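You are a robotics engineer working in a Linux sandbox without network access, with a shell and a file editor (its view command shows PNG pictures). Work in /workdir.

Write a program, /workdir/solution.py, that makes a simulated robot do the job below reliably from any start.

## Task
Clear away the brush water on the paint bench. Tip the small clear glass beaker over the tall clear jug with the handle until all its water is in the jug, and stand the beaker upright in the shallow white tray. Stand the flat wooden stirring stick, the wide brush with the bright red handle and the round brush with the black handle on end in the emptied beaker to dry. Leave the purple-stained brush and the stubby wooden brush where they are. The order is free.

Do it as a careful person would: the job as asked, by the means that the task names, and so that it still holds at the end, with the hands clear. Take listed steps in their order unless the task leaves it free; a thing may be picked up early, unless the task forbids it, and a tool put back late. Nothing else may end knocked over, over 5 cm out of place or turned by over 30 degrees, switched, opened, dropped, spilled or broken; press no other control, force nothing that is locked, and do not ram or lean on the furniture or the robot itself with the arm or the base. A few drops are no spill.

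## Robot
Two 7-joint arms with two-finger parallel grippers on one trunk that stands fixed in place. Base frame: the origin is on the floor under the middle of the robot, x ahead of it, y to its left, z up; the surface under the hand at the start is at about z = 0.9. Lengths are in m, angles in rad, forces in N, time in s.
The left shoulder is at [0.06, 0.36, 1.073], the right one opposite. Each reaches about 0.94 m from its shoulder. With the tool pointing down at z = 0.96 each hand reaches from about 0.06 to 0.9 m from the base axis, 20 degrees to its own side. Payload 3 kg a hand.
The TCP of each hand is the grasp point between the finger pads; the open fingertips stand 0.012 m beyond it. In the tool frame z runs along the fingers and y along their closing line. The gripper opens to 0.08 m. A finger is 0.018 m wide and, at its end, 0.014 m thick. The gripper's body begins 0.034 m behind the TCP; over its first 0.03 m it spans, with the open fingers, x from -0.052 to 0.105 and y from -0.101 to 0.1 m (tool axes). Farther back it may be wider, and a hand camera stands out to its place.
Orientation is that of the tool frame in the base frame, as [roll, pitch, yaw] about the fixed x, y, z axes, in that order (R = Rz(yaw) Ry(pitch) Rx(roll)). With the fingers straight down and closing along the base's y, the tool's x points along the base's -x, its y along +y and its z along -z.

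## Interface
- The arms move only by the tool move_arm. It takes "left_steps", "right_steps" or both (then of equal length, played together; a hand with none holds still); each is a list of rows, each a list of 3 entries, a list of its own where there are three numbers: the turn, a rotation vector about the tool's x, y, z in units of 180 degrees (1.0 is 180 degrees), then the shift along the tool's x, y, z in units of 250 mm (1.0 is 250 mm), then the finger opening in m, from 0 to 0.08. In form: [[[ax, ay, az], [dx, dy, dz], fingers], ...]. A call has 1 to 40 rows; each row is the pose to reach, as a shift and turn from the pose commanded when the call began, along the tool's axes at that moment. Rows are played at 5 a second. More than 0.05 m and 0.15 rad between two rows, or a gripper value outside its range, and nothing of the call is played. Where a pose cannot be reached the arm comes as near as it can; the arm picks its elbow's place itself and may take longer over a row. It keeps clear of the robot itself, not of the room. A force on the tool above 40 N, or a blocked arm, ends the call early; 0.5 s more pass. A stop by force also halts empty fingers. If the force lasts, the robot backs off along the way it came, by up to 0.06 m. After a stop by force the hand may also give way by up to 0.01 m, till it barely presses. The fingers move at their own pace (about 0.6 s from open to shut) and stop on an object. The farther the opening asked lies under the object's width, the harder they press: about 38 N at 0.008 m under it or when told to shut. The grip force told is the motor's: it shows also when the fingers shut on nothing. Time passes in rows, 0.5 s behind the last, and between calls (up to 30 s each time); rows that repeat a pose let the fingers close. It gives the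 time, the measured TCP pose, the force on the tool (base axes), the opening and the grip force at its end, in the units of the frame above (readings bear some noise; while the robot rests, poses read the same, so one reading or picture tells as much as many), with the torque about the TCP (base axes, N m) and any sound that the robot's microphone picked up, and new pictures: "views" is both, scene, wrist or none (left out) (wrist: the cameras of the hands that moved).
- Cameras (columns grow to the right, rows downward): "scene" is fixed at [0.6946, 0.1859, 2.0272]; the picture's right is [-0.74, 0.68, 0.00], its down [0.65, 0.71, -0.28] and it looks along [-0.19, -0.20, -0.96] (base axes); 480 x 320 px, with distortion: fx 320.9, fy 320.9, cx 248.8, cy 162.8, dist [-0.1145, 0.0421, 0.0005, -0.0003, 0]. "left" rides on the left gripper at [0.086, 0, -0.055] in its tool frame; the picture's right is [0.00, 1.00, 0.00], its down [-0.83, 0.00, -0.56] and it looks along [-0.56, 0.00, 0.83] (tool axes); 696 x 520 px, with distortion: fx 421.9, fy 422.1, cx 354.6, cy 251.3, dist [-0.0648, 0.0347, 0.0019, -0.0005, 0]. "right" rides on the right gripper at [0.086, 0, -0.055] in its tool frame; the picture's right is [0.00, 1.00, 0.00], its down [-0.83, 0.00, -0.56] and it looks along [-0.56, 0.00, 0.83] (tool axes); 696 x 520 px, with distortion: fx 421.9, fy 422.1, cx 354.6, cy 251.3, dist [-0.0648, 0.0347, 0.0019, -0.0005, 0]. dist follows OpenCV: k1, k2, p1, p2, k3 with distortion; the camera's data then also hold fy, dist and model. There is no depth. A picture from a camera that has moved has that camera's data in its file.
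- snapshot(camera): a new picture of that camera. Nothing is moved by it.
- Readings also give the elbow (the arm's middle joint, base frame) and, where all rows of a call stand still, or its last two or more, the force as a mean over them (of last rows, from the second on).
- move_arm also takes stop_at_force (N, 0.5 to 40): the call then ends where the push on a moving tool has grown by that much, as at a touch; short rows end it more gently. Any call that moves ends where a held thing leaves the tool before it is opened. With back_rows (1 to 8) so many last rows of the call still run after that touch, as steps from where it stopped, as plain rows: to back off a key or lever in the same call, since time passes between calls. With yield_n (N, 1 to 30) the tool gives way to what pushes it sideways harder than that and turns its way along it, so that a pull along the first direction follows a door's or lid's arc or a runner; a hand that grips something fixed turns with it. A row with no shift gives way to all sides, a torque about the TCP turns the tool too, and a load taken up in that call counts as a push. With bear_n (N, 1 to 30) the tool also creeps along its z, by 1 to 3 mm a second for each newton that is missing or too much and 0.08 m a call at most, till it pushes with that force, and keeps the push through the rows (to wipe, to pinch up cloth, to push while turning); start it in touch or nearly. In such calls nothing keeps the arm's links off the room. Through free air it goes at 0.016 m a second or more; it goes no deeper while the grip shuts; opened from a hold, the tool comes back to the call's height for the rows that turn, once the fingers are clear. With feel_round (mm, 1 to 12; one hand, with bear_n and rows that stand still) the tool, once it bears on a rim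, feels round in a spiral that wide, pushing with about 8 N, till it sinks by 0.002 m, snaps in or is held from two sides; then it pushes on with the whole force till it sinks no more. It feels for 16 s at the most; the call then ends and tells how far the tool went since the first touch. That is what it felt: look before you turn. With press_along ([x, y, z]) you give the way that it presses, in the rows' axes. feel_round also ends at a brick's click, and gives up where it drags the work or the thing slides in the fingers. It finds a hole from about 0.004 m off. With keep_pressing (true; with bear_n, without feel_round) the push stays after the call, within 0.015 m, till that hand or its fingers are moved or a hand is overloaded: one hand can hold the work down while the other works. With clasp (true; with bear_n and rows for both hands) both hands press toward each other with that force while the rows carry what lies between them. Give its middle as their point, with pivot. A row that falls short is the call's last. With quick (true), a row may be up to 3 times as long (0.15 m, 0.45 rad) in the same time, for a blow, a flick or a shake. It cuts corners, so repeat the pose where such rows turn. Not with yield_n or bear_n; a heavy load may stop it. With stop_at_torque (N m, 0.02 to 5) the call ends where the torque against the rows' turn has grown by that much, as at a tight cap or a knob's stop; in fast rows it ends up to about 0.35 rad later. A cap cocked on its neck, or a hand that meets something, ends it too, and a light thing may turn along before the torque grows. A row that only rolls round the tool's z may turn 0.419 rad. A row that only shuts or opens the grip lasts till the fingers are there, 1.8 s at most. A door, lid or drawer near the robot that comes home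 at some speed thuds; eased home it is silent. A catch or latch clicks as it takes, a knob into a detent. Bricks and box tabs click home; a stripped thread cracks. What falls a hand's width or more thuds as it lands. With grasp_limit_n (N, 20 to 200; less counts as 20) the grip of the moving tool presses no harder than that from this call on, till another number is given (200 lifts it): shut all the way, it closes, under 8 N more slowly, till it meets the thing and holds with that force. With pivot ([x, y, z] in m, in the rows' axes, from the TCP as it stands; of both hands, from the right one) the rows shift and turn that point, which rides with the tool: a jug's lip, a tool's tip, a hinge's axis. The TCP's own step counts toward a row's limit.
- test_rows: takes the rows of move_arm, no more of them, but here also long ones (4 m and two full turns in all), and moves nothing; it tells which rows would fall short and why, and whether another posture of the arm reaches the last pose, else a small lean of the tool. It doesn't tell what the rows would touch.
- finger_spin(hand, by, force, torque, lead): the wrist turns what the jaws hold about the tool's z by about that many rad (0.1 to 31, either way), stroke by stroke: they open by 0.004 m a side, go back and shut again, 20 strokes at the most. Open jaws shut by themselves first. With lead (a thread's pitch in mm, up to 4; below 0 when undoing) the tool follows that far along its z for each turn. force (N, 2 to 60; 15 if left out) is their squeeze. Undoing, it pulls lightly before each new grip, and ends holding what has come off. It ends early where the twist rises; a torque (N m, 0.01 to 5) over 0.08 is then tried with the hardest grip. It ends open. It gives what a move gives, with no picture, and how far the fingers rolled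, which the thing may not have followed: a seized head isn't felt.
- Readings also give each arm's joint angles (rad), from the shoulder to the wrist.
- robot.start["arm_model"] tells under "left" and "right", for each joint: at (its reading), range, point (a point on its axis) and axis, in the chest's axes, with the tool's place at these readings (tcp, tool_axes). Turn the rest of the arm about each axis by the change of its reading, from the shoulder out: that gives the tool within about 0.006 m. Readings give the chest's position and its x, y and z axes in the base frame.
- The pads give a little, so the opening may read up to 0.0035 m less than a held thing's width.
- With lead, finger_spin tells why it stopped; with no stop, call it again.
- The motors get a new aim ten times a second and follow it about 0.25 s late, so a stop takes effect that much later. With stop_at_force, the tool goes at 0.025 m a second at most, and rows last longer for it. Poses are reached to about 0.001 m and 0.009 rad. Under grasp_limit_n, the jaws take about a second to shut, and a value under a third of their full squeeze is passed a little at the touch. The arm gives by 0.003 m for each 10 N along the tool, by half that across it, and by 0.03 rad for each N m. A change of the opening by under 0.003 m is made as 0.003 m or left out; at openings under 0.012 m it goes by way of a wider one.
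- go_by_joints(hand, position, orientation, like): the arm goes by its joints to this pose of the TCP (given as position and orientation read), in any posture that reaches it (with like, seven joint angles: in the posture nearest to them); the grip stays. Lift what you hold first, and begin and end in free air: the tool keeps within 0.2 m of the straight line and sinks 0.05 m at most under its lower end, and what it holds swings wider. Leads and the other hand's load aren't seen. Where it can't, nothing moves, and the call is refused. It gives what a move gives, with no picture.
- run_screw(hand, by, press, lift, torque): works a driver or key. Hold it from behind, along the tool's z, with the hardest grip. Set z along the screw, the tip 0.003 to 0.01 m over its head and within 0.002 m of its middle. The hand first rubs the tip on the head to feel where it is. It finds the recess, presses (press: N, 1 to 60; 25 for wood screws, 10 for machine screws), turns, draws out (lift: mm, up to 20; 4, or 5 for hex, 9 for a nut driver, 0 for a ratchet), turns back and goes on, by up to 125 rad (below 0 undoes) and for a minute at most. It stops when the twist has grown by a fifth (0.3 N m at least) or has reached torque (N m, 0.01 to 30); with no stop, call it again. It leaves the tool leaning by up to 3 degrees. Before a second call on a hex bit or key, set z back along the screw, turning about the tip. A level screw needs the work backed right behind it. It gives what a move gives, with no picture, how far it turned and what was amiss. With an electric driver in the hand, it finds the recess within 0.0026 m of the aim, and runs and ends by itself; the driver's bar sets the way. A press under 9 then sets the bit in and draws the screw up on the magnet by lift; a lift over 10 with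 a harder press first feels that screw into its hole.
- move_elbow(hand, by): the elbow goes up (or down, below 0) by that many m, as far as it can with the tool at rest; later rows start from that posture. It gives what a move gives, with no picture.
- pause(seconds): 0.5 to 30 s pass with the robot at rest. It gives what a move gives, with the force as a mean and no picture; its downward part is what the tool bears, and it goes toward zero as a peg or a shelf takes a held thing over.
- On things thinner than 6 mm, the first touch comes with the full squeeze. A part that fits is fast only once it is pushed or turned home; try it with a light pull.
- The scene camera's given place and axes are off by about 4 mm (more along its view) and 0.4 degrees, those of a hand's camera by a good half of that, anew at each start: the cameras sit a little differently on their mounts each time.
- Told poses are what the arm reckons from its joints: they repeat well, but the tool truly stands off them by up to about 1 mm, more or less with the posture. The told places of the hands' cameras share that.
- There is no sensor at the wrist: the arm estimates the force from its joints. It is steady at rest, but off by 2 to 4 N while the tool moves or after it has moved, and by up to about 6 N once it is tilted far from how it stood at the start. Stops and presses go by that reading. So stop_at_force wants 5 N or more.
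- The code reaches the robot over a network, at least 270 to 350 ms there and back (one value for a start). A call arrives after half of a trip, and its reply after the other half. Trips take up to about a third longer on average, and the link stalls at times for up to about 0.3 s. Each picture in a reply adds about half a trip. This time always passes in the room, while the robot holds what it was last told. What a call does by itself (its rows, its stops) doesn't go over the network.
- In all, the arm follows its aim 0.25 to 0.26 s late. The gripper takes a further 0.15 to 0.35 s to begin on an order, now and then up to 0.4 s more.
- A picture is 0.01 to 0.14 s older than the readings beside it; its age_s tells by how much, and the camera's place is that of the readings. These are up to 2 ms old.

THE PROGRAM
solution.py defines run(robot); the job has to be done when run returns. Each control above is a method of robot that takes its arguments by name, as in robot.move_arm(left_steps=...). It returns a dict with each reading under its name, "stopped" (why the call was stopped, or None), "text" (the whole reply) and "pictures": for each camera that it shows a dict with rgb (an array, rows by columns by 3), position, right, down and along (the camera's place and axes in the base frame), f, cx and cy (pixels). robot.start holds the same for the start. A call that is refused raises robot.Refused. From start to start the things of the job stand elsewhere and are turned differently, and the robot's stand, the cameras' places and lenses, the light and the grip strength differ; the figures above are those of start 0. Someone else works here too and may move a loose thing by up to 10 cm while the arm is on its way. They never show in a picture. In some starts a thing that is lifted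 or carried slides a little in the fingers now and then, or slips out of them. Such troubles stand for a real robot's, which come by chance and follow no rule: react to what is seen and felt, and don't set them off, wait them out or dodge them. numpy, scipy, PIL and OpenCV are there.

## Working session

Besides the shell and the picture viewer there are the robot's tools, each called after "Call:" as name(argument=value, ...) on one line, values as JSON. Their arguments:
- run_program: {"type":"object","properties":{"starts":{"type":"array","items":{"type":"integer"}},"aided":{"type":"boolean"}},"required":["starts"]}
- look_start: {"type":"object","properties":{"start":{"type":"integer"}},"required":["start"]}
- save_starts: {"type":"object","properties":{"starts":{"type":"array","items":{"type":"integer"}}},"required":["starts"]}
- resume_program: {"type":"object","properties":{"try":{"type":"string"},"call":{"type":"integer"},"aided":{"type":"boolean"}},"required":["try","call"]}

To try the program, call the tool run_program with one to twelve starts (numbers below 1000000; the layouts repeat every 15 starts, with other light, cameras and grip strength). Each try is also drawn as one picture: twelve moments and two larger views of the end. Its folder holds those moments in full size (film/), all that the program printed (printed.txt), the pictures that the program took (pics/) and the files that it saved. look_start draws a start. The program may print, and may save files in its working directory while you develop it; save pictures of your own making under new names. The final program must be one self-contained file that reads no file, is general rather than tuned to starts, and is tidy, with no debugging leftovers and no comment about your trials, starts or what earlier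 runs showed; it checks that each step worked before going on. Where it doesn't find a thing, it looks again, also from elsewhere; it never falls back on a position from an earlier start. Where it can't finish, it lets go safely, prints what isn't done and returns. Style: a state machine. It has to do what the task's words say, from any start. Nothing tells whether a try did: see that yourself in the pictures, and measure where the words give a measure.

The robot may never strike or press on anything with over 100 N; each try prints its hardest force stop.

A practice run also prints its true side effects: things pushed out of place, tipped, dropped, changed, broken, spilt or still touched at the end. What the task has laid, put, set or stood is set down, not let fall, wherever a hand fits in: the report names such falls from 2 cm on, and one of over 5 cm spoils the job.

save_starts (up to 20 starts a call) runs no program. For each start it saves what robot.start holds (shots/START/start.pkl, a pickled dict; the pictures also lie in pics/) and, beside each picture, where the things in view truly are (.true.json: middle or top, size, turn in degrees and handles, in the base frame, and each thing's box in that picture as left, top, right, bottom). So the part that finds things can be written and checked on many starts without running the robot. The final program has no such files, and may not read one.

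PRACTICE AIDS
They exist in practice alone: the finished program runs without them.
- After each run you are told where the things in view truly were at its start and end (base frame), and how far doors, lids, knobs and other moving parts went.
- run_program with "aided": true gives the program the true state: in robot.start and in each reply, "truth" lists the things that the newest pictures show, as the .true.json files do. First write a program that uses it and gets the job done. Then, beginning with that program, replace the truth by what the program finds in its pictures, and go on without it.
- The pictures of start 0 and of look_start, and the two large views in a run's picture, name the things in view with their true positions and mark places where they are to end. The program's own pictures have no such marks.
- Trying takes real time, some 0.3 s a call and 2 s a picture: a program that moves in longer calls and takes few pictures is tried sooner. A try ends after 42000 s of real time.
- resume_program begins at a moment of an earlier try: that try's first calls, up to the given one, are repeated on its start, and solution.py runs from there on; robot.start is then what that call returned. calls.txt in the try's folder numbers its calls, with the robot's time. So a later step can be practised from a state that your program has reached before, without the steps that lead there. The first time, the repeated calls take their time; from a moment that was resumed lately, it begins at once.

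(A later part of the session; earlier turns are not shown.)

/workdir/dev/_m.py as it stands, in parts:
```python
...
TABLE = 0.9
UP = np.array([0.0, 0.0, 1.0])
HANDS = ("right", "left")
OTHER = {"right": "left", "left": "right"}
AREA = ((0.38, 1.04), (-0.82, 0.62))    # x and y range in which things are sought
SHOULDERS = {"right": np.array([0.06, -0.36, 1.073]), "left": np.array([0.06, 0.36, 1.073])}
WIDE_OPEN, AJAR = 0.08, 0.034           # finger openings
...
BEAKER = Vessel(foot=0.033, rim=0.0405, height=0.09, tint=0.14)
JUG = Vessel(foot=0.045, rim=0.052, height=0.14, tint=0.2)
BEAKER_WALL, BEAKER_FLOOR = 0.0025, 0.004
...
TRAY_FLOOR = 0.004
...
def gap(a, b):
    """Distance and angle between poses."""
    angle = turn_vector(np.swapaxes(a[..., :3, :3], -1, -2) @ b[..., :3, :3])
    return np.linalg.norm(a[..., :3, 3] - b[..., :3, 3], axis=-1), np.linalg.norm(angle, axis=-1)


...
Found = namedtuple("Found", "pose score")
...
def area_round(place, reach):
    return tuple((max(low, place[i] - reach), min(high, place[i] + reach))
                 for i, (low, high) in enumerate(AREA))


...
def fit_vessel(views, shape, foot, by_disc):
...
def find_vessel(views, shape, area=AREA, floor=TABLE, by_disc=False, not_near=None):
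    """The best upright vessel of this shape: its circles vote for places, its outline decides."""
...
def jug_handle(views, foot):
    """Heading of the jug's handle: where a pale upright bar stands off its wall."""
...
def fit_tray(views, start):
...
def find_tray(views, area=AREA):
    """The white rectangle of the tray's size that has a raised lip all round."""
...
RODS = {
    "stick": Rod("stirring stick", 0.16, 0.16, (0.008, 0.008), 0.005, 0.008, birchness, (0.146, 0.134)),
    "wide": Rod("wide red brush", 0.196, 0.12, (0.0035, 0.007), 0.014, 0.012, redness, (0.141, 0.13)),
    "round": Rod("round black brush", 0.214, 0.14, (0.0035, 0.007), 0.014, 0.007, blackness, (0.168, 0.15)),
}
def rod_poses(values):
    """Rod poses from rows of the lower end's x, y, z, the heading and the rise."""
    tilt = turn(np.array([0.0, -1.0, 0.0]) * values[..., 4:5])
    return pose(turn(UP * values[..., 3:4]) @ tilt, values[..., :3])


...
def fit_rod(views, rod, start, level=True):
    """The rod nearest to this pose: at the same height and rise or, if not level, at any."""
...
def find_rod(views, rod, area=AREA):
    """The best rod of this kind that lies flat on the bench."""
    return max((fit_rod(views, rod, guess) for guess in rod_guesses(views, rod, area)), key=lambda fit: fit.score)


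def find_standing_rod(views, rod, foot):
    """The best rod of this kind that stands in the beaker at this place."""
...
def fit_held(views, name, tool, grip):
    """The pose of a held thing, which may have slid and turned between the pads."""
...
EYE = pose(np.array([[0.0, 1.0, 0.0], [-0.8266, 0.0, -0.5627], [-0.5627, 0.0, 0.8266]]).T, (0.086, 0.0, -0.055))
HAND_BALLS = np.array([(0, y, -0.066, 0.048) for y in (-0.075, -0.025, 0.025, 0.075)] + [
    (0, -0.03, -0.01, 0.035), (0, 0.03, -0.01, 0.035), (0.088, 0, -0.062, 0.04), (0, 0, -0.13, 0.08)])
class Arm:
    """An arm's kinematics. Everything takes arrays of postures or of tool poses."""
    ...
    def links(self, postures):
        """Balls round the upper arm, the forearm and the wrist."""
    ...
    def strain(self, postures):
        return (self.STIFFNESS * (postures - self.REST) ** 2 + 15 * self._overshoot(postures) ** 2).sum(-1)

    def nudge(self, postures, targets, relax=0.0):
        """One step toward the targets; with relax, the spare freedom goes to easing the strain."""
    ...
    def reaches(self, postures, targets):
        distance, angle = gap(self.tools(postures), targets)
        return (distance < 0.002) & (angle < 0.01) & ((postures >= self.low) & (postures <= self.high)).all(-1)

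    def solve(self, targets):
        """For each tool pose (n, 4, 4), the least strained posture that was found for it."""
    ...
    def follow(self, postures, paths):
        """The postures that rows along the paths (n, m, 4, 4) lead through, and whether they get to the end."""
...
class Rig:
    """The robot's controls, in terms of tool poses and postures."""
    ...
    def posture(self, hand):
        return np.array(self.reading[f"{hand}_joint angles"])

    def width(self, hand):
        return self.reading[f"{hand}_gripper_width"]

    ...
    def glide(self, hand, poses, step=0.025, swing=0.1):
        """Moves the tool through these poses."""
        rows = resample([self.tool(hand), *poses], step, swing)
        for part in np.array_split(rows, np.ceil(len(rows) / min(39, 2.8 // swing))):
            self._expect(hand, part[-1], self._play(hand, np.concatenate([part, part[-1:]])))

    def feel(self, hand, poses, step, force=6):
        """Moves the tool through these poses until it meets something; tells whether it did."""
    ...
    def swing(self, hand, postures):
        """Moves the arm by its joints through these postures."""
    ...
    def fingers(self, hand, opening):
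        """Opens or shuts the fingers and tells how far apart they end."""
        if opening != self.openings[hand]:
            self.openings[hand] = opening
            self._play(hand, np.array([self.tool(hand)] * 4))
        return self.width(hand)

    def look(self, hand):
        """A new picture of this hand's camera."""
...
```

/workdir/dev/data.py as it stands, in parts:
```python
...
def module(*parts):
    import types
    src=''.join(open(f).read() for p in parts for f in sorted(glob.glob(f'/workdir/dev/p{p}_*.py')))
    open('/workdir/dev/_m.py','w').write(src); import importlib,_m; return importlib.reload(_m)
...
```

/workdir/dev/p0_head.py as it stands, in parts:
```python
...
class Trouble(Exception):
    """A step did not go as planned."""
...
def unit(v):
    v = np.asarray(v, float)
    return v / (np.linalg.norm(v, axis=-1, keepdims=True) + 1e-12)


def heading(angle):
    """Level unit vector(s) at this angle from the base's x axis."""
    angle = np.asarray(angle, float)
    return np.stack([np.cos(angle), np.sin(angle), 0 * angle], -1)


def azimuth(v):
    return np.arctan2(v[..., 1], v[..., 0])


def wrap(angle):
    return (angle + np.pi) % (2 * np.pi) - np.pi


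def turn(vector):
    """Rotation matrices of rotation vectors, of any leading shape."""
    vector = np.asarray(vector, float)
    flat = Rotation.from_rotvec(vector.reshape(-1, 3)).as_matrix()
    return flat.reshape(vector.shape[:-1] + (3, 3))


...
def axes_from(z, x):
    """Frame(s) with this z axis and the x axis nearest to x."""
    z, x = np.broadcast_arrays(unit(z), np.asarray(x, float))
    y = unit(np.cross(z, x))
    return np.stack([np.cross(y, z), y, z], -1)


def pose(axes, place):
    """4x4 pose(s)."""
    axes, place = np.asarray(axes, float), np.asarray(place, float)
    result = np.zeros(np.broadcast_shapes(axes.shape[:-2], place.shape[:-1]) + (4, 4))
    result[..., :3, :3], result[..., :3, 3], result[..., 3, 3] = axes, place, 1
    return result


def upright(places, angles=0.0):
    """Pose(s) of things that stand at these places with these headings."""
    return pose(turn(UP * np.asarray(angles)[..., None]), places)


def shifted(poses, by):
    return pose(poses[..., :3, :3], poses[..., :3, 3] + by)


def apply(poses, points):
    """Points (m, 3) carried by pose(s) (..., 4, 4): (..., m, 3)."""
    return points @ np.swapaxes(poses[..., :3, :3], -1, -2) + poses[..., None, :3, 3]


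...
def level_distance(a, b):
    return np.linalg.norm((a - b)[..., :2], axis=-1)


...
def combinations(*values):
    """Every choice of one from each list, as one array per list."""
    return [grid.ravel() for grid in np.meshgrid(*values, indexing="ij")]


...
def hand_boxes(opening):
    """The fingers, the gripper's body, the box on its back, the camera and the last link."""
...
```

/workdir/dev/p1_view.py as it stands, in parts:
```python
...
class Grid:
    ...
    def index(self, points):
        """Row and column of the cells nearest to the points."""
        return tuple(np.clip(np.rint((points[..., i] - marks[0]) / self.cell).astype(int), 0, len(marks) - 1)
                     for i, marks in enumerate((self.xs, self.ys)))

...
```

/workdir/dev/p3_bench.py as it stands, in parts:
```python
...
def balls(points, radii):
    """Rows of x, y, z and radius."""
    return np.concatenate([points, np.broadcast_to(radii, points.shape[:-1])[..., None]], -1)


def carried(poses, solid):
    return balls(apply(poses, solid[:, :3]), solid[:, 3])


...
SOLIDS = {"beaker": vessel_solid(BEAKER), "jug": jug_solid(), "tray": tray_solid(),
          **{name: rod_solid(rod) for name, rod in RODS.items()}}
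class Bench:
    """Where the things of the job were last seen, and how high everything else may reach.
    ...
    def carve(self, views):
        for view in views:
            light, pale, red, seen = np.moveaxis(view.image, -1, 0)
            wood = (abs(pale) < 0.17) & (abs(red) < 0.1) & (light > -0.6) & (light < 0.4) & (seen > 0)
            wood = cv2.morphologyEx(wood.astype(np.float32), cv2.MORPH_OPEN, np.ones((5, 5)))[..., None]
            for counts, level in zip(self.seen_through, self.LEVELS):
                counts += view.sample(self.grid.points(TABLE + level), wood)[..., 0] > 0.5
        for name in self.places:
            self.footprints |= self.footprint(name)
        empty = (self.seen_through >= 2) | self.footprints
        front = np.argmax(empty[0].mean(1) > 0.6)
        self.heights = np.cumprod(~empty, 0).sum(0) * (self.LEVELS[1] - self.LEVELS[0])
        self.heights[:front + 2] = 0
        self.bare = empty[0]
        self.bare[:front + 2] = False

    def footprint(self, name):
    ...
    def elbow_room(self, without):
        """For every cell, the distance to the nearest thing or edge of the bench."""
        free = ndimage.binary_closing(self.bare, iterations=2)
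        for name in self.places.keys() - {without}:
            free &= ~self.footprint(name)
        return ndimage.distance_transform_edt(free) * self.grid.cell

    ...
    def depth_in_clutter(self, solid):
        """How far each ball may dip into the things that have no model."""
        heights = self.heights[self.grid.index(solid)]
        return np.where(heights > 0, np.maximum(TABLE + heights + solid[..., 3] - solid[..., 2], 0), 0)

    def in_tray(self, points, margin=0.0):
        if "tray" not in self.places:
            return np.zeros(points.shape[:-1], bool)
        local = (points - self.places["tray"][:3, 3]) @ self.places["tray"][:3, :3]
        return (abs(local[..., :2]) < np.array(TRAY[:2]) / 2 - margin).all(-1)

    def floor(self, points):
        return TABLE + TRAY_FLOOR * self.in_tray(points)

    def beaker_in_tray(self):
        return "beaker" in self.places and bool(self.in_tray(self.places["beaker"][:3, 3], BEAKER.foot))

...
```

View /workdir/work/a.png

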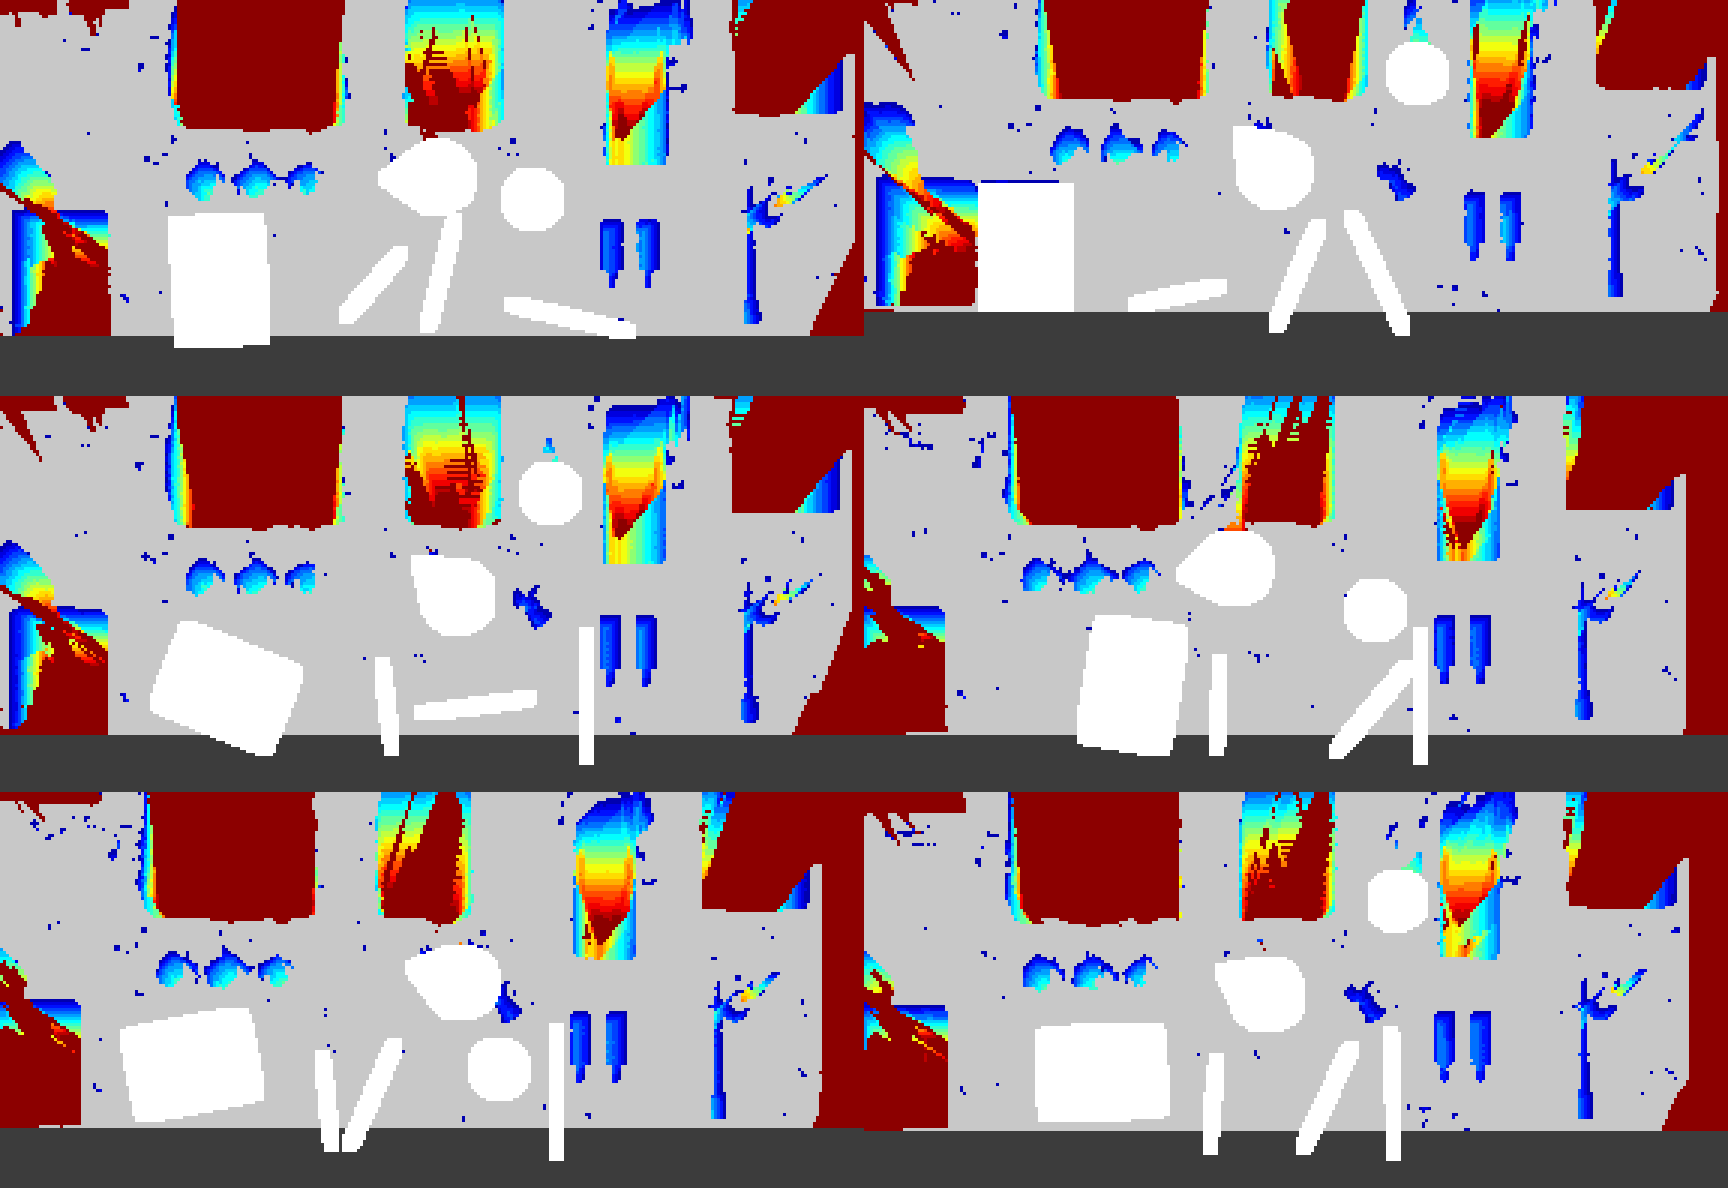

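```bash
cd /workdir/dev; python3 - <<'E'
s=open('p3_bench.py').read()
s=s.replace('''        self.heights = np.cumprod(~empty, 0).sum(0) * (self.LEVELS[1] - self.LEVELS[0])
        self.heights[:front + 2] = 0
        self.bare = empty[0]
        self.bare[:front + 2] = False
''','''        self.bare = ~ndimage.binary_opening(~empty[0], np.ones((2, 2)))
        self.heights = np.cumprod(~empty, 0).sum(0) * (self.LEVELS[1] - self.LEVELS[0]) * ~self.bare
        self.heights[:front + 2], self.bare[:front + 2] = 0, False
''')
s=s.replace("free = ndimage.binary_closing(self.bare, iterations=2)","free = self.bare.copy()")
s=s.replace('''        """How far each ball may dip into the things that have no model."""
        heights = self.heights[self.grid.index(solid)]
        return np.where(heights > 0, np.maximum(TABLE + heights + solid[..., 3] - solid[..., 2], 0), 0)
''','''        """How far each ball dips into the things that have no model; their upper parts are less sure."""
        heights, level = self.heights[self.grid.index(solid)], solid[..., 2] - solid[..., 3] - TABLE
        return (heights > 0) * (np.maximum(np.minimum(heights, 0.06) - level, 0) + np.maximum(heights - level, 0) / 8)
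''')
open('p3_bench.py','w').write(s)
E
cat > p5_plan.py <<'E'
# ---------------------------------------------------------------- planning

# grip is the tool's pose in the frame of the thing. route is a row of poses of the thing, so the
# tool follows route @ grip; at route[ready] the hand waits while the cameras take a last look.
Move = namedtuple("Move", "cost hand grip route ready postures")
Hold = namedtuple("Hold", "hand name grip")

FLARE = np.arctan((BEAKER.rim - BEAKER.foot) / BEAKER.height)
CARRY_HEIGHT = TABLE + JUG.height + 0.025
POUR_TILTS = np.radians([0, 12, 24, 35, 47, 59, 71, 83, 95, 106, 116])
HEADINGS = np.radians(np.arange(0, 360, 15))
SHELF = (0.93, 1.22)                    # nothing goes beyond this x above this z
AMPLE = 0.04                            # clearances are not told beyond this


def pinches():
    """Grips on the beaker's wall, with the tool tilted along the wall toward the beaker's x."""
    forward = np.array([1.0, 0.0, 0.0])
    for tilt, side in itertools.product(np.radians((24, 35)), (1, -1)):
        out = np.array([0.0, side, 0.0])
        down = -np.cos(FLARE) * UP - np.sin(FLARE) * out
        depth = 0.034 * np.cos(tilt) - 0.024 * np.sin(tilt) - 0.005
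        place = out * (BEAKER.rim - 0.002) + UP * BEAKER.height + down * depth + forward * 0.002
        yield 2 * tilt, pose(axes_from(down * np.cos(tilt) + forward * np.sin(tilt), -forward), place)


def rod_grip(rod, mark, tilt, camera):
    """A grip across a lying rod, the tool tilted toward its lower end and the camera toward +x or -x."""
    lowest = 0.012 * np.cos(tilt) + 0.009 * abs(np.sin(tilt))
    return pose(axes_from((-np.sin(tilt), 0, -np.cos(tilt)), (camera, 0, 0)),
                (mark + 0.004 * np.sin(tilt), 0, lowest + 0.001 - rod.thickness / 2))


def standing_grips(rod):
    """Grips, with their costs, that leave enough of the rod below the hand."""
    flat = rod.handle == rod.length
    styles = ((0, 1, 0.0), (22, -1, 2.5)) if flat else ((25, -1, 0.0), (35, -1, 0.6), (8, 1, 0.8))
    for (i, mark), (tilt, camera, cost) in itertools.product(enumerate(rod.grips), styles):
        yield cost + 0.6 * i, rod_grip(rod, mark, np.radians(tilt), camera)


def lattice(boxes, spacing):
    return np.concatenate([np.column_stack(combinations(*(
        np.linspace(a, b, int((b - a) / spacing) + 2) for a, b in zip(low, high)))) for low, high in boxes])


def ball_gaps(solid, obstacles):
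    """For each ball of the solid, the gap to the nearest of the obstacles."""
    distance, nearest = cKDTree(obstacles[:, :3]).query(solid[..., :3], distance_upper_bound=0.3)
    return np.minimum(distance - np.append(obstacles[:, 3], 0)[nearest] - solid[..., 3], 0.1)


def hand_gaps(tools, opening, obstacles):
    """For each tool pose, the gap between the hand and the nearest of the obstacles."""
    boxes = np.array([box for box in hand_boxes(opening) if box[1][1] > 0])
    low, high = boxes[:, 0].min(0) - AMPLE, boxes[:, 1].max(0) + AMPLE
    gaps = np.full(len(tools), AMPLE)
    for start in range(0, len(tools), 400):
        local = apply(np.linalg.inv(tools[start:start + 400]), obstacles[:, :3])
        which, ball = np.nonzero(((local > low) & (local < high)).all(-1))
        points = local[which, ball, None]
        points[..., 1] = abs(points[..., 1])
        outside = np.maximum(np.maximum(boxes[:, 0] - points, points - boxes[:, 1]), 0)
        np.minimum.at(gaps, start + which, np.linalg.norm(outside, axis=-1).min(-1) - obstacles[ball, 3])
    return gaps


def squeeze(gaps, wanted):
    return (np.maximum(wanted - gaps, 0) / wanted) ** 2


def cheapest(moves, purpose):
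    if not moves:
        raise Trouble(f"there is no clear way to {purpose}")
    return min(moves, key=lambda move: move.cost)


class Planner:
    """Tries out many ways of doing a step on the models of bench and arms, and picks the easiest."""

    def __init__(self, rig, bench):
        self.rig, self.bench = rig, bench
        self.failed = []    # tool poses at which moves have gone wrong

    def room(self, hand, postures, opening, obstacles, load=None):
        """For each posture, the arm's clearance and its depth in the clutter."""
        arm = self.rig.arms[hand]
        tools, rounded = arm.tools(postures), arm.links(postures)[:, 3:]
        if load is not None:
            rounded = np.concatenate([rounded, carried(tools, load)], 1)
        skin = carried(tools, balls(lattice(hand_boxes(opening), 0.03), 0.002))
        whole = np.concatenate([rounded, skin], 1)
        shelf = np.maximum(SHELF[0] - whole[..., 0], SHELF[1] - whole[..., 2]) - whole[..., 3]
        clearance = np.min([hand_gaps(tools, opening, obstacles), ball_gaps(rounded, obstacles).min(1),
                            shelf.min(1)], 0)
        return clearance, self.bench.depth_in_clutter(whole).max(1)

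    def moves(self, hand, grips, routes, costs, ready, without, count=1, start=None, load=None):
        """The best few of these routes that the arm can follow, from any posture or from the one given."""
        arm, paths = self.rig.arms[hand], routes @ np.reshape(grips, (-1, 1, 4, 4))
        grips, costs = np.broadcast_to(grips, (len(routes), 4, 4)), costs + np.zeros(len(routes))
        wrists = paths[..., :3, 3] - 0.207 * paths[..., :3, 2]
        tried = np.flatnonzero((np.linalg.norm(wrists - SHOULDERS[hand], axis=-1).max(1) < 0.81) & (costs < np.inf))
        if not len(tried):
            return []
        postures, followed = arm.follow(arm.solve(paths[tried, 0]) if start is None else start, paths[tried])
        costs = costs[tried] + arm.strain(postures).max(1)
        costs += 0.15 * abs(postures[:, ready] - self.rig.posture(hand)).max(1)
        for tool in self.failed:
            distance, angle = gap(paths[tried, ready:], tool)
            costs += 3 * ((distance < 0.012) & (angle < 0.3)).any(1)
        obstacles, found = self.bench.obstacles(*without), []
        order = np.flatnonzero(followed)[np.argsort(costs[followed])]
        for batch in np.array_split(order, len(order) // 40 + 1):
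            if not len(batch) or (len(found) >= count and costs[batch[0]] > found[count - 1].cost):
                break
            room = self.room(hand, postures[batch].reshape(-1, 7), AJAR, obstacles, load)
            clearance, depth = room[0].reshape(len(batch), -1).min(1), room[1].reshape(len(batch), -1).max(1)
            total = costs[batch] + 6 * squeeze(clearance, 0.02) + 150 * depth
            found += [Move(cost, hand, grips[tried[i]], routes[tried[i]], ready, postures[i])
                      for i, cost, clear in zip(batch, total, clearance > 0.001) if clear]
            found.sort(key=lambda move: move.cost)
        return found[:count]

    def picks(self, hand, name, grip, poses, rises, cost, count):
        """Ways to come at a thing from a stand-off, take it with this grip and lift it."""
        back = -0.1 * (poses @ grip)[:, :3, 2]
        near = UP * rises[0] if name == "beaker" else back * rises[0] / 0.1
        routes = np.stack([shifted(poses, by) for by in (back, near, 0, UP * rises[1])], 1)
        return self.moves(hand, grip, routes, cost, 0, (name,), count)

    def carry(self, hand, grip, beaker, posture, routes, costs, ready):
        """The best of these routes for the held beaker, with an upright way to it put in front."""
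        def above(places):
            outward = (places - SHOULDERS[hand]) * (1, 1, 0)
            pull = np.clip(np.linalg.norm(outward, axis=-1, keepdims=True) - 0.76, 0, 0.1)
            return (places - unit(outward) * pull) * (1, 1, 0) + UP * CARRY_HEIGHT

        routes, costs = np.concatenate([routes, routes]), np.tile(costs + np.zeros(len(routes)), 2)
        first = azimuth(beaker[:3, 0])
        sweep = wrap(azimuth(routes[:, 0, :3, 0]) - first)
        sweep[len(sweep) // 2:] -= 2 * np.pi * np.sign(sweep[len(sweep) // 2:])
        shares = np.linspace(0, 1, 11)
        leave, arrive = above(beaker[:3, 3]), above(routes[:, :1, :3, 3])
        lead = upright(leave + (arrive - leave) * shares[:, None], first + sweep[:, None] * shares)
        routes = np.concatenate([np.broadcast_to(beaker, (len(routes), 1, 4, 4)), lead, routes], 1)
        costs = np.where(abs(sweep) < 4.5, costs + 0.2 * abs(sweep), np.inf)
        load = carried(np.linalg.inv(grip), SOLIDS["beaker"][::3])
        return self.moves(hand, grip, routes, costs, ready + 1 + len(shares), ("beaker",), 1, posture, load)

    def pours(self, hand, grip, beaker, posture):
        """Tipping the beaker toward its x, its lip over the jug's mouth and its wall just clear of the rim."""
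        upstream, slope = 0.013, POUR_TILTS + FLARE
        hanging = np.minimum(BEAKER.height * np.cos(slope), (JUG.rim + 0.004 - upstream) / np.tan(slope))
        rise = JUG.height + np.maximum(hanging, 0) + np.interp(POUR_TILTS, (1.5, 2.0), (0.018, 0.026))
        lips = np.outer(rise, UP) - (upstream, 0, 0)
        tilts = turn(np.outer(POUR_TILTS, (0, 1, 0)))
        tipping = pose(tilts, lips - tilts @ (BEAKER.rim, 0, BEAKER.height))
        routes = upright(self.bench.places["jug"][:3, 3], HEADINGS)[:, None] @ tipping
        return self.carry(hand, grip, beaker, posture, routes, 0.0, 0)

    def set_downs(self, hand, grip, beaker, posture, places, costs):
        spot, angle = combinations(np.arange(len(places)), HEADINGS)
        poses = upright(places[spot], angle)
        routes = np.stack([shifted(poses, UP * rise) for rise in (0.1, 0.045, 0.0)], 1)
        return self.carry(hand, grip, beaker, posture, routes, costs[spot], 1)

    def tray_spots(self):
        """Places in the tray and their costs: near its middle, and within easy reach of both arms."""
        offsets = np.column_stack(combinations((0, -0.03, 0.03), (0, -0.012, 0.012), (TRAY_FLOOR,)))
        places = apply(self.bench.places["tray"], offsets)
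        farthest = np.max([level_distance(places, shoulder) for shoulder in SHOULDERS.values()], 0)
        costs = 20 * np.hypot(offsets[:, 0], 2 * offsets[:, 1]) + 40 * np.maximum(farthest - 0.8, 0)
        best = np.argsort(costs)[:4]
        return places[best], costs[best]

    def free_spots(self, name, solid, angles):
        """Poses on the bare bench, within reach of both arms and away from other things, and their costs."""
        x, y, angle = combinations(np.arange(0.48, 0.8, 0.02), np.arange(-0.4, 0.4, 0.02), angles)
        poses = upright(np.column_stack([x, y, np.full(len(x), TABLE)]), angle)
        points = carried(poses, solid)
        room = (self.bench.elbow_room(name)[self.bench.grid.index(points)] - points[..., 3]).min(1)
        obstacles = self.bench.obstacles(name)
        tall = np.concatenate([obstacles[obstacles[:, 2] > TABLE + 0.03] * (1, 1, 0, 1), [(9, 9, 0, 0)]])
        apart = cKDTree(tall[:, :2]).query(points[..., :2])[0].min(1)
        farthest = np.max([level_distance(points[..., :3], at).max(1) for at in SHOULDERS.values()], 0)
        costs = 4 * squeeze(room, 0.04) + 4 * squeeze(apart, 0.13) + 30 * np.maximum(farthest - 0.74, 0)
        best = [i for i in np.argsort(costs) if room[i] > 0.004][:6 * len(angles)]
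        if not best:
            raise Trouble("there is no free place on the bench")
        return poses[best], costs[best]

    def take_beaker(self, to_pour):
        """The best pinch, judged also by the pouring and the setting down that it leads to."""
        poses, found = upright(self.bench.places["beaker"][:3, 3], HEADINGS), []
        for hand, (cost, grip) in itertools.product(HANDS, pinches()):
            for pick in self.picks(hand, "beaker", grip, poses, (0.04, 0.05), cost, 2):
                total, state = pick.cost, (pick.route[-1], pick.postures[-1])
                if to_pour:
                    pours = self.pours(hand, grip, *state)
                    if not pours:
                        continue
                    total += pours[0].cost
                    state = pours[0].route[pours[0].ready], pours[0].postures[pours[0].ready]
                endings = self.set_downs(hand, grip, *state, *self.tray_spots()) if "tray" in self.bench.places else []
                found.append(pick._replace(cost=total + (endings[0].cost if endings else 15)))
        return cheapest(found, "take the beaker")

    def _beaker_state(self, hold):
        return hold.hand, hold.grip, self.rig.tool(hold.hand) @ np.linalg.inv(hold.grip), self.rig.posture(hold.hand)

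    def pour(self, hold):
        return cheapest(self.pours(*self._beaker_state(hold)), "pour")

    def place_beaker(self, hold):
        return cheapest(self.set_downs(*self._beaker_state(hold), *self.tray_spots()), "the tray")

    def put_down(self, hold):
        """Leaving the held thing on a free part of the bench."""
        if hold.name == "beaker":
            poses, costs = self.free_spots("beaker", SOLIDS["beaker"][::3], (0.0,))
            return cheapest(self.set_downs(*self._beaker_state(hold), poses[:, :3, 3], costs), "put the beaker down")
        poses, costs = self.free_spots(hold.name, SOLIDS[hold.name][::3], HEADINGS[::2])
        rest = RODS[hold.name].thickness / 2
        routes = np.stack([shifted(poses, UP * (rest + rise)) for rise in (0.12, 0.05, 0.0)], 1)
        return cheapest(self.moves(hold.hand, hold.grip, routes, costs, 1, (hold.name,)), "put it down")

    def entries(self, name):
        """Routes of a rod from above the beaker to its floor, past the rods already there, and their costs."""
        foot, solid = self.bench.places["beaker"][:3, 3], SOLIDS[name]
        angle, righted, lean, back, aside = combinations(
            HEADINGS, (0, 1), np.radians((14, 20, 26)), (0.02, 0.011, 0.002), (0, -0.009, 0.009, -0.017, 0.017))
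        heights = np.linspace(BEAKER.height + 0.018, 0, 5)
        leans = lean[:, None] * (1 - righted[:, None] * heights / heights[0])
        ahead = (1 - righted[:, None]) * heights * np.tan(leans) - back[:, None]
        tips = (foot + heading(angle)[:, None] * ahead[..., None] + (heading(angle + np.pi / 2) * aside[:, None])[:, None]
                + np.outer(heights + BEAKER_FLOOR, UP))
        routes = rod_poses(np.dstack([tips, angle[:, None] + 0 * leans, np.pi / 2 - leans]))
        points = carried(routes, solid[::2])
        share = (points[..., 2] - foot[2]) / BEAKER.height
        wall = BEAKER.foot + (BEAKER.rim - BEAKER.foot) * share - BEAKER_WALL - level_distance(points[..., :3], foot)
        wall = np.hypot(np.maximum(wall, 0), np.maximum(share - 1, 0) * BEAKER.height) - points[..., 3]
        others = self.bench.obstacles(*(self.bench.places.keys() - set(self.bench.standing())), name)
        costs = (5 * squeeze(wall.min((1, 2)), 0.007) + 5 * squeeze(ball_gaps(points, others).min((1, 2)), 0.009)
                 + 3 * (lean.max() - lean) + 0.2 * righted)
        costs[wall.min((1, 2)) < 0.002] = np.inf
        for other in RODS.keys() & self.bench.places.keys() - {name, *self.bench.standing()}:
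            shoulder = min(SHOULDERS.values(), key=lambda at: level_distance(at, self.bench.places[other][:3, 3]))
            costs += 1 - np.cos(angle - azimuth(foot - shoulder))
        groups = np.arange(len(costs)).reshape(2 * len(HEADINGS), -1)
        best = np.take_along_axis(groups, np.argsort(costs[groups])[:, :2], 1).ravel()
        return routes[best], costs[best]

    def insertions(self, hand, name, grip, entries):
        """The entries with the hand above the leaning rod or a little to its side, led in from behind."""
        entry, roll = combinations(np.arange(len(entries[0])), (0.0, -0.3, 0.3, -0.6, 0.6))
        routes = entries[0][entry] @ pose(turn(np.outer(roll, (1, 0, 0))), np.zeros(3))[:, None]
        back = -(routes @ grip)[..., :3, 2]
        lead, leave = shifted(routes[:, 0], 0.07 * back[:, 0] + 0.025 * UP), shifted(routes[:, -1], 0.06 * back[:, -1])
        routes = np.concatenate([lead[:, None], routes, leave[:, None]], 1)
        return self.moves(hand, grip, routes, entries[1][entry] + 2 * roll ** 2, 1, (name,))

    def stand_rod(self, hold):
        return cheapest(self.insertions(hold.hand, hold.name, hold.grip, self.entries(hold.name)), "the beaker")

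    def take_rod(self, name):
        """The best way to take a rod, and whether that hand can go on to stand it in the beaker."""
        rod, lying = RODS[name], self.bench.places[name]
        reversed_ = lying @ upright((rod.length, 0, 0), np.pi)
        poses = np.array([lying, reversed_] if rod.handle == rod.length else [lying])
        entries, found = self.entries(name), []
        picks = [pick for hand, (cost, grip) in itertools.product(HANDS, standing_grips(rod))
                 for pick in self.picks(hand, name, grip, poses, (0.03, 0.06), cost, 1)]
        for pick in sorted(picks, key=lambda move: move.cost):
            if not found or pick.cost + entries[1].min() < min(move.cost for move in found):
                found += [pick._replace(cost=pick.cost + ending.cost)
                          for ending in self.insertions(pick.hand, name, pick.grip, entries)]
        shifts = [pick for hand, mark, camera in itertools.product(HANDS, np.linspace(0.2, 0.8, 5) * rod.length, (1, -1))
                  for pick in self.picks(hand, name, rod_grip(rod, mark, 0.0, camera), lying[None], (0.03, 0.06),
                                         12 + 20 * abs(mark - 0.55 * rod.length), 1)]
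        best = cheapest(found + shifts, f"take the {rod.name}")
        return best, any(best is move for move in found)

    def route(self, hand, goal, hold):
        """Postures by way of which the arm swings to the goal clear of the bench, and all that it passes."""
        arm, start = self.rig.arms[hand], self.rig.posture(hand)
        raised, lifts = np.array([start, goal]), []
        for rise in (0.08, 0.12):
            targets = shifted(arm.tools(raised), UP * rise)
            for _ in range(8):
                raised = np.clip(arm.nudge(raised, targets), arm.low, arm.high)
            lifts.append(raised)
        lifts = np.array(lifts)
        load = carried(np.linalg.inv(hold.grip), SOLIDS[hold.name][::2]) if hold and hold.hand == hand else None
        obstacles, options = self.bench.obstacles(hold and hold.name), []
        for middle, up, down in itertools.product(([], [self.parking(hand)]), range(3), range(3)):
            stops = np.array([start, *lifts[:up, 0], *middle, *lifts[:down, 1][::-1], goal])
            spans = abs(np.diff(stops, axis=0)).max(1)
            passed = np.concatenate([np.linspace(a, b, int(span / 0.07) + 2) for a, b, span in zip(stops, stops[1:], spans)])
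            length = spans.sum() + 0.3 * len(stops)
            if options and length > min(option[0] for option in options):
                continue
            clearance, depth = self.room(hand, passed, self.rig.width(hand), obstacles, load)
            lowest = carried(arm.tools(passed), HAND_BALLS if load is None else np.concatenate([HAND_BALLS, load]))
            clearance = np.minimum(clearance, (lowest[..., 2] - lowest[..., 3]).min(1) - TABLE)
            risks = 10 * squeeze(clearance, AMPLE) + 300 * depth
            if clearance.min() > min(0.008, clearance[[0, -1]].min() - 0.003):
                options.append((length + np.maximum(risks - risks[[0, -1]].max() / 2, 0).sum(), stops[1:], passed))
        if not options:
            raise Trouble(f"the {hand} arm has no clear way")
        return min(options, key=lambda option: option[0])[1:]

    def parking(self, hand):
        """A posture high up and out to the arm's own side."""
        return np.array([-0.75, -0.1, 0.0, 1.75, 0.0, 1.4, -0.8])

    def arm_gaps(self, hand, postures, other_postures):
        """For each posture, the gap to the other arm in any of its postures."""
        mine = self.rig.arms[hand].solid(postures)
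        theirs = self.rig.arms[OTHER[hand]].solid(np.reshape(other_postures, (-1, 7))).reshape(-1, 4)
        return np.min([ball_gaps(mine, theirs[theirs[:, 3] == radius]).min(-1) for radius in set(theirs[:, 3])], 0)

    def viewpoints(self, hand, targets, busy, across=None):
        """Postures, best first, from which the hand's camera sees the targets.

        busy holds the postures that the other arm will pass, first the one that it has when
        the picture is taken. across is a direction to look along, either way, if possible.
        """
        arm = self.rig.arms[hand]
        bearing, rise, roll, distance = combinations(
            np.radians(np.arange(0, 360, 20)), np.radians((32, 46, 62)), np.radians(np.arange(0, 360, 60)), (0.3, 0.4))
        back = heading(bearing) * np.cos(rise)[:, None] + UP * np.sin(rise)[:, None]
        eyes = targets.mean(0) + back * distance[:, None]
        tools = pose(axes_from(-back, UP) @ turn(np.outer(roll, UP)), eyes) @ np.linalg.inv(EYE)
        postures = arm.solve(tools)
        apart = self.arm_gaps(hand, postures, busy)
        clearance, depth = self.room(hand, postures, WIDE_OPEN, self.bench.obstacles())
        sights = balls(np.linspace(targets + 0 * eyes[:, None], eyes[:, None] + 0 * targets, 12, axis=-2)[:, :, 1:], 0)
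        hidden = ball_gaps(sights, self.rig.arms[OTHER[hand]].solid(busy[0])).min(-1) < 0.005
        change = abs(postures - self.rig.posture(hand)).max(1)
        costs = (0.6 * arm.strain(postures) + 2 * squeeze(apart, 0.1) + 12 * hidden.mean(1) + 300 * depth
                 + 6 * distance + abs(rise - 0.8) + 0.2 * change + 0.8 * (change > 0.15))
        if across is not None:
            costs += 3 * (1 - abs(heading(bearing) @ across))
        usable = np.flatnonzero(arm.reaches(postures, tools) & (apart > 0.04) & (clearance > 0.03))
        return postures[usable[np.argsort(costs[usable])]]


E
cat > p6_job.py <<'E'
# ---------------------------------------------------------------- the job

class State(Enum):
    SURVEY = auto()
    CHOOSE = auto()
    TAKE_BEAKER = auto()
    POUR = auto()
    PLACE_BEAKER = auto()
    TAKE_ROD = auto()
    STAND_ROD = auto()
    PUT_DOWN = auto()
    RECOVER = auto()
    INSPECT = auto()
    FINISH = auto()
    DONE = auto()


THINGS = ("jug", "tray", "beaker", *RODS)
# The least scores for a thing to count as seen, and as surely still where it was.
ENOUGH = {"jug": 0.3, "tray": 0.6, "beaker": 0.35, "stick": 0.36, "wide": 0.4, "round": 0.45}
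SURE = {"jug": 0.5, "tray": 0.9, "beaker": 0.6, "stick": 0.55, "wide": 0.6, "round": 0.65}
STANDING, HELD = 0.3, 0.25
# Hand, x, y, z and backward tilt of the tool for pictures that cover the bench.
SURVEY_STOPS = (("left", 0.5, 0.42, 1.28, 0.09), ("left", 0.62, 0.32, 1.24, 0.2), ("right", 0.48, -0.08, 1.28, 0.09),
                ("right", 0.65, -0.22, 1.24, 0.14), ("right", 0.66, -0.45, 1.24, 0.14), ("right", 0.5, -0.52, 1.28, 0.09),
                ("left", 0.62, 0.1, 1.24, 0.09), ("left", 0.48, -0.03, 1.28, 0.09), ("left", 0.48, 0.2, 1.28, 0.09),
                ("right", 0.48, -0.3, 1.28, 0.09))
MAX_TRIES, MAX_SURVEYS, MAX_TROUBLES = 6, 8, 24


class Job:
    """The state machine. Each state is the method of its name and returns the next state."""

    def __init__(self, robot):
        self.rig, self.bench = Rig(robot), Bench()
        self.planner = Planner(self.rig, self.bench)
        self.hold = None        # what a hand has gripped
        self.aim = None         # the thing that is being worked on
        self.way_out = None     # hand and tool poses that lead out of a tight place
        self.emptied = False
        self.missed = Counter()
        self.tries = Counter()

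    def run(self):
        state = State.SURVEY
        while state is not State.DONE:
            self.tries[state] += 1
            try:
                state = getattr(self, state.name.lower())()
            except Trouble as trouble:
                print(f"{state.name}: {trouble}")
                state = State.DONE if state is State.FINISH else State.RECOVER
            if self.tries[State.RECOVER] > MAX_TROUBLES and state is not State.DONE:
                state = State.FINISH
        print("Not done: " + "; ".join(self.undone()) if self.undone() else "The job is done.")

    def undone(self):
        steps = [(self.emptied, "the beaker is not emptied into the jug"),
                 (self.bench.beaker_in_tray(), "the beaker does not stand in the tray")]
        steps += [(name in self.bench.standing(), f"the {rod.name} does not stand in the beaker")
                  for name, rod in RODS.items()]
        return [text for done, text in steps if not done]

    # ------------------------------------------------------------ states

    def survey(self):
        """Looks over the whole bench, each time from somewhat different places."""
        shift = 0.05 * heading(2.4 * self.tries[State.SURVEY]) * (self.tries[State.SURVEY] > 1)
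        views = []
        for hand, x, y, z, tilt in SURVEY_STOPS:
            if self.hold is None or self.hold.hand != hand:
                tool = pose(turn((0, tilt, 0)) @ axes_from(-UP, (-1, 0, 0)), shift + (x, y, z))
                self.travel(hand, self.rig.arms[hand].solve(tool[None])[0])
                views.append(self.rig.look(hand))
        for name in THINGS:
            if self.hold is None or self.hold.name != name:
                self.missed[name] = 0 if self.note(name, self.seek(name, views, AREA)) else self.missed[name] + 1
        self.bench.carve(views)
        return State.CHOOSE

    def choose(self):
        """Picks the next step from what is done and what is known."""
        places, standing = self.bench.places, self.bench.standing()
        lost = [name for name in THINGS if name not in places and self.missed[name] < 3
                and not (self.hold and self.hold.name == name)]
        if lost and self.tries[State.SURVEY] < MAX_SURVEYS:
            return State.SURVEY
        if self.hold:
            return self.carry_on()
        if not (self.emptied and self.bench.beaker_in_tray()):
            self.aim = "beaker"
            needed = {"beaker", "tray" if self.emptied else "jug"}
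            possible = needed <= places.keys() and not standing and self.tries["beaker"] < MAX_TRIES
            return State.TAKE_BEAKER if possible else State.FINISH
        waiting = [name for name in RODS if name in places and name not in standing and self.tries[name] < MAX_TRIES]
        if waiting:
            self.aim = min(waiting, key=lambda name: self.tries[name] // 3)
            return State.TAKE_ROD
        return State.INSPECT if self.tries[State.INSPECT] < 3 else State.FINISH

    def carry_on(self):
        """What is to be done with the thing in the hand."""
        if self.hold.name != "beaker":
            state, anchor = State.STAND_ROD, "beaker"
        else:
            state, anchor = (State.PLACE_BEAKER, "tray") if self.emptied else (State.POUR, "jug")
        self.tries[state, self.hold.name] += 1
        hopeful = anchor in self.bench.places and self.tries[state, self.hold.name] % 4 != 0
        return state if hopeful else State.PUT_DOWN

    def take_beaker(self):
        self.tries["beaker"] += 1
        self.take("beaker", lambda: self.planner.take_beaker(not self.emptied), (0.001, 0.009))
        return self.carry_on()

    def pour(self):
        hand = self.hold.hand
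        move, tools = self.line_up(lambda: self.planner.pour(self.hold), "jug")
        self.way_out = hand, tools[:1]
        self.rig.glide(hand, tools[1:4], 0.02, 0.07)
        self.unmoved("jug", [self.rig.look(OTHER[hand])])
        self.way_out = hand, tools[3::-1]
        self.rig.glide(hand, tools[4:], 0.01, 0.035)
        self.rig.robot.pause(seconds=2.5)
        views = [self.rig.look(side) for side in HANDS]
        self.check_hold(views)
        drained = (self.rig.tool(hand) @ np.linalg.inv(self.hold.grip))[2, 2] < np.cos(np.radians(100))
        self.rig.glide(hand, tools[::-1], 0.02, 0.08)
        self.way_out = None
        if not drained:
            raise Trouble("the beaker has turned in the fingers and was not tipped far enough")
        self.emptied = True
        return self.carry_on()

    def place_beaker(self):
        hand = self.hold.hand
        self.set_down(*self.line_up(lambda: self.planner.place_beaker(self.hold), "tray"))
        self.confirm("beaker", [self.rig.look(OTHER[hand])])
        return State.CHOOSE

    def take_rod(self):
        self.tries[self.aim] += 1
        direct = []

        def plan():
            move, direct[:] = (lambda m, d: (m, [d]))(*self.planner.take_rod(self.aim))
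            return move

        self.take(self.aim, plan, (0.004, 0.021))
        return self.carry_on() if direct[0] else State.PUT_DOWN

    def stand_rod(self):
        hand, name, _ = self.hold
        move, tools = self.line_up(lambda: self.planner.stand_rod(self.hold), "beaker")
        *descent, floor, leave = tools
        self.way_out = hand, [descent[0]]
        self.lower(hand, descent[1:], floor, unit(descent[-1][:3, 3] - floor[:3, 3]))
        self.let_go([leave, shifted(leave, 0.04 * UP + 0.3 * (leave - floor)[:3, 3])])
        views = [self.rig.look(side) for side in HANDS]
        self.confirm("beaker", views)
        if not self.note(name, self.seek_standing(name, views)):
            raise Trouble(f"the {RODS[name].name} is not seen in the beaker")
        return State.CHOOSE

    def put_down(self):
        """Leaves the held thing on the bench, to be taken anew."""
        move = self.planner.put_down(self.hold)
        self.go_to(move)
        self.set_down(move, move.route[move.ready:] @ move.grip)
        return State.CHOOSE

    def recover(self):
        """Gets the hand out of where it is, and finds out whether it still holds its thing."""
        if self.hold and self.rig.width(self.hold.hand) < 0.001:
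            self.bench.places.pop(self.hold.name, None)
            self.hold = None
        if self.way_out:
            (hand, tools), self.way_out = self.way_out, None
            if self.hold is None:
                self.rig.fingers(hand, AJAR)
            self.rig.glide(hand, tools, 0.015, 0.07)
        return State.CHOOSE

    def inspect(self):
        """Looks at the result with both cameras."""
        targets = self.bench.places["beaker"][:3, 3] + np.outer((0.03, 0.13), UP)
        views = []
        for hand in HANDS:
            self.watch(hand, targets, [self.rig.posture(OTHER[hand])])
            views.append(self.rig.look(hand))
        before = self.undone()
        self.confirm("tray", views)
        self.confirm("beaker", views)
        return State.FINISH if self.undone() == before else State.CHOOSE

    def finish(self):
        """Puts down what is still held and draws both arms back."""
        if self.hold:
            self.put_down()
        for hand in HANDS:
            self.travel(hand, self.planner.parking(hand))
        return State.DONE

    # ------------------------------------------------------------ seeing

    def note(self, name, found):
        """Keeps the place of a thing that was found and forgets that of one that was not."""
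        if found:
            self.bench.places[name] = found.pose
        else:
            self.bench.places.pop(name, None)
        return bool(found)

    def seek_standing(self, name, views):
        if "beaker" in self.bench.places and self.emptied:
            found = find_standing_rod(views, RODS[name], self.bench.places["beaker"][:3, 3])
            if found.score > STANDING:
                return found
        return None

    def seek(self, name, views, area):
        """The thing, if it is seen in this area."""
        places = self.bench.places
        if name == "jug":
            found = find_vessel(views, JUG, area)
            found = found._replace(pose=upright(found.pose[:3, 3], jug_handle(views, found.pose[:3, 3])))
        elif name == "tray":
            found = find_tray(views, area)
        elif name == "beaker":
            found = find_vessel(views, BEAKER, area, not_near=places["jug"][:3, 3] if "jug" in places else None)
            if "tray" in places:
                placed = find_vessel(views, BEAKER, area_round(places["tray"][:3, 3], 0.1), TABLE + TRAY_FLOOR, True)
                if self.bench.in_tray(placed.pose[:3, 3]) and placed.score > min(found.score, SURE[name]):
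                    found = placed
        else:
            found = find_rod(views, RODS[name], area)
            standing = self.seek_standing(name, views)
            if standing and (found.score < SURE[name] or standing.score > found.score):
                return standing
        return found if found.score > ENOUGH[name] else None

    def refit(self, name, views):
        """The thing, fitted to the pictures from where it was last seen."""
        last = self.bench.places[name]
        if name == "tray":
            return fit_tray(views, np.array([*last[:2, 3], azimuth(last[:3, 0])]))
        if name in RODS:
            return fit_rod(views, RODS[name], last)
        by_disc = name == "beaker" and bool(self.bench.in_tray(last[:3, 3]))
        found = fit_vessel(views, JUG if name == "jug" else BEAKER, last[:3, 3], by_disc)
        return found._replace(pose=pose(last[:3, :3], found.pose[:3, 3]))

    def confirm(self, name, views):
        """Brings a thing's place up to date from close pictures; with the beaker, also what stands in it."""
        found = self.refit(name, views)
        if found.score < SURE[name]:
            moved = self.seek(name, views, area_round(found.pose[:3, 3], 0.2))
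            if moved and moved.score > found.score + 0.05:
                found = moved
            elif found.score < ENOUGH[name]:
                found = None
        if not self.note(name, found):
            raise Trouble(f"the {name} is not where it was")
        if name == "beaker":
            for rod in self.bench.standing():
                self.note(rod, self.seek_standing(rod, views))

    def unmoved(self, name, views):
        before = self.bench.places[name]
        self.confirm(name, views)
        if gap(before, self.bench.places[name])[0] > 0.012:
            raise Trouble(f"the {name} has been moved")

    def check_hold(self, views):
        """Makes sure that the thing is still in the hand, and finds how it sits there now."""
        hand, name, grip = self.hold
        if self.rig.width(hand) < 0.001:
            raise Trouble(f"the {name} has slipped out")
        found = fit_held(views, name, self.rig.tool(hand), grip)
        if found.score > HELD:
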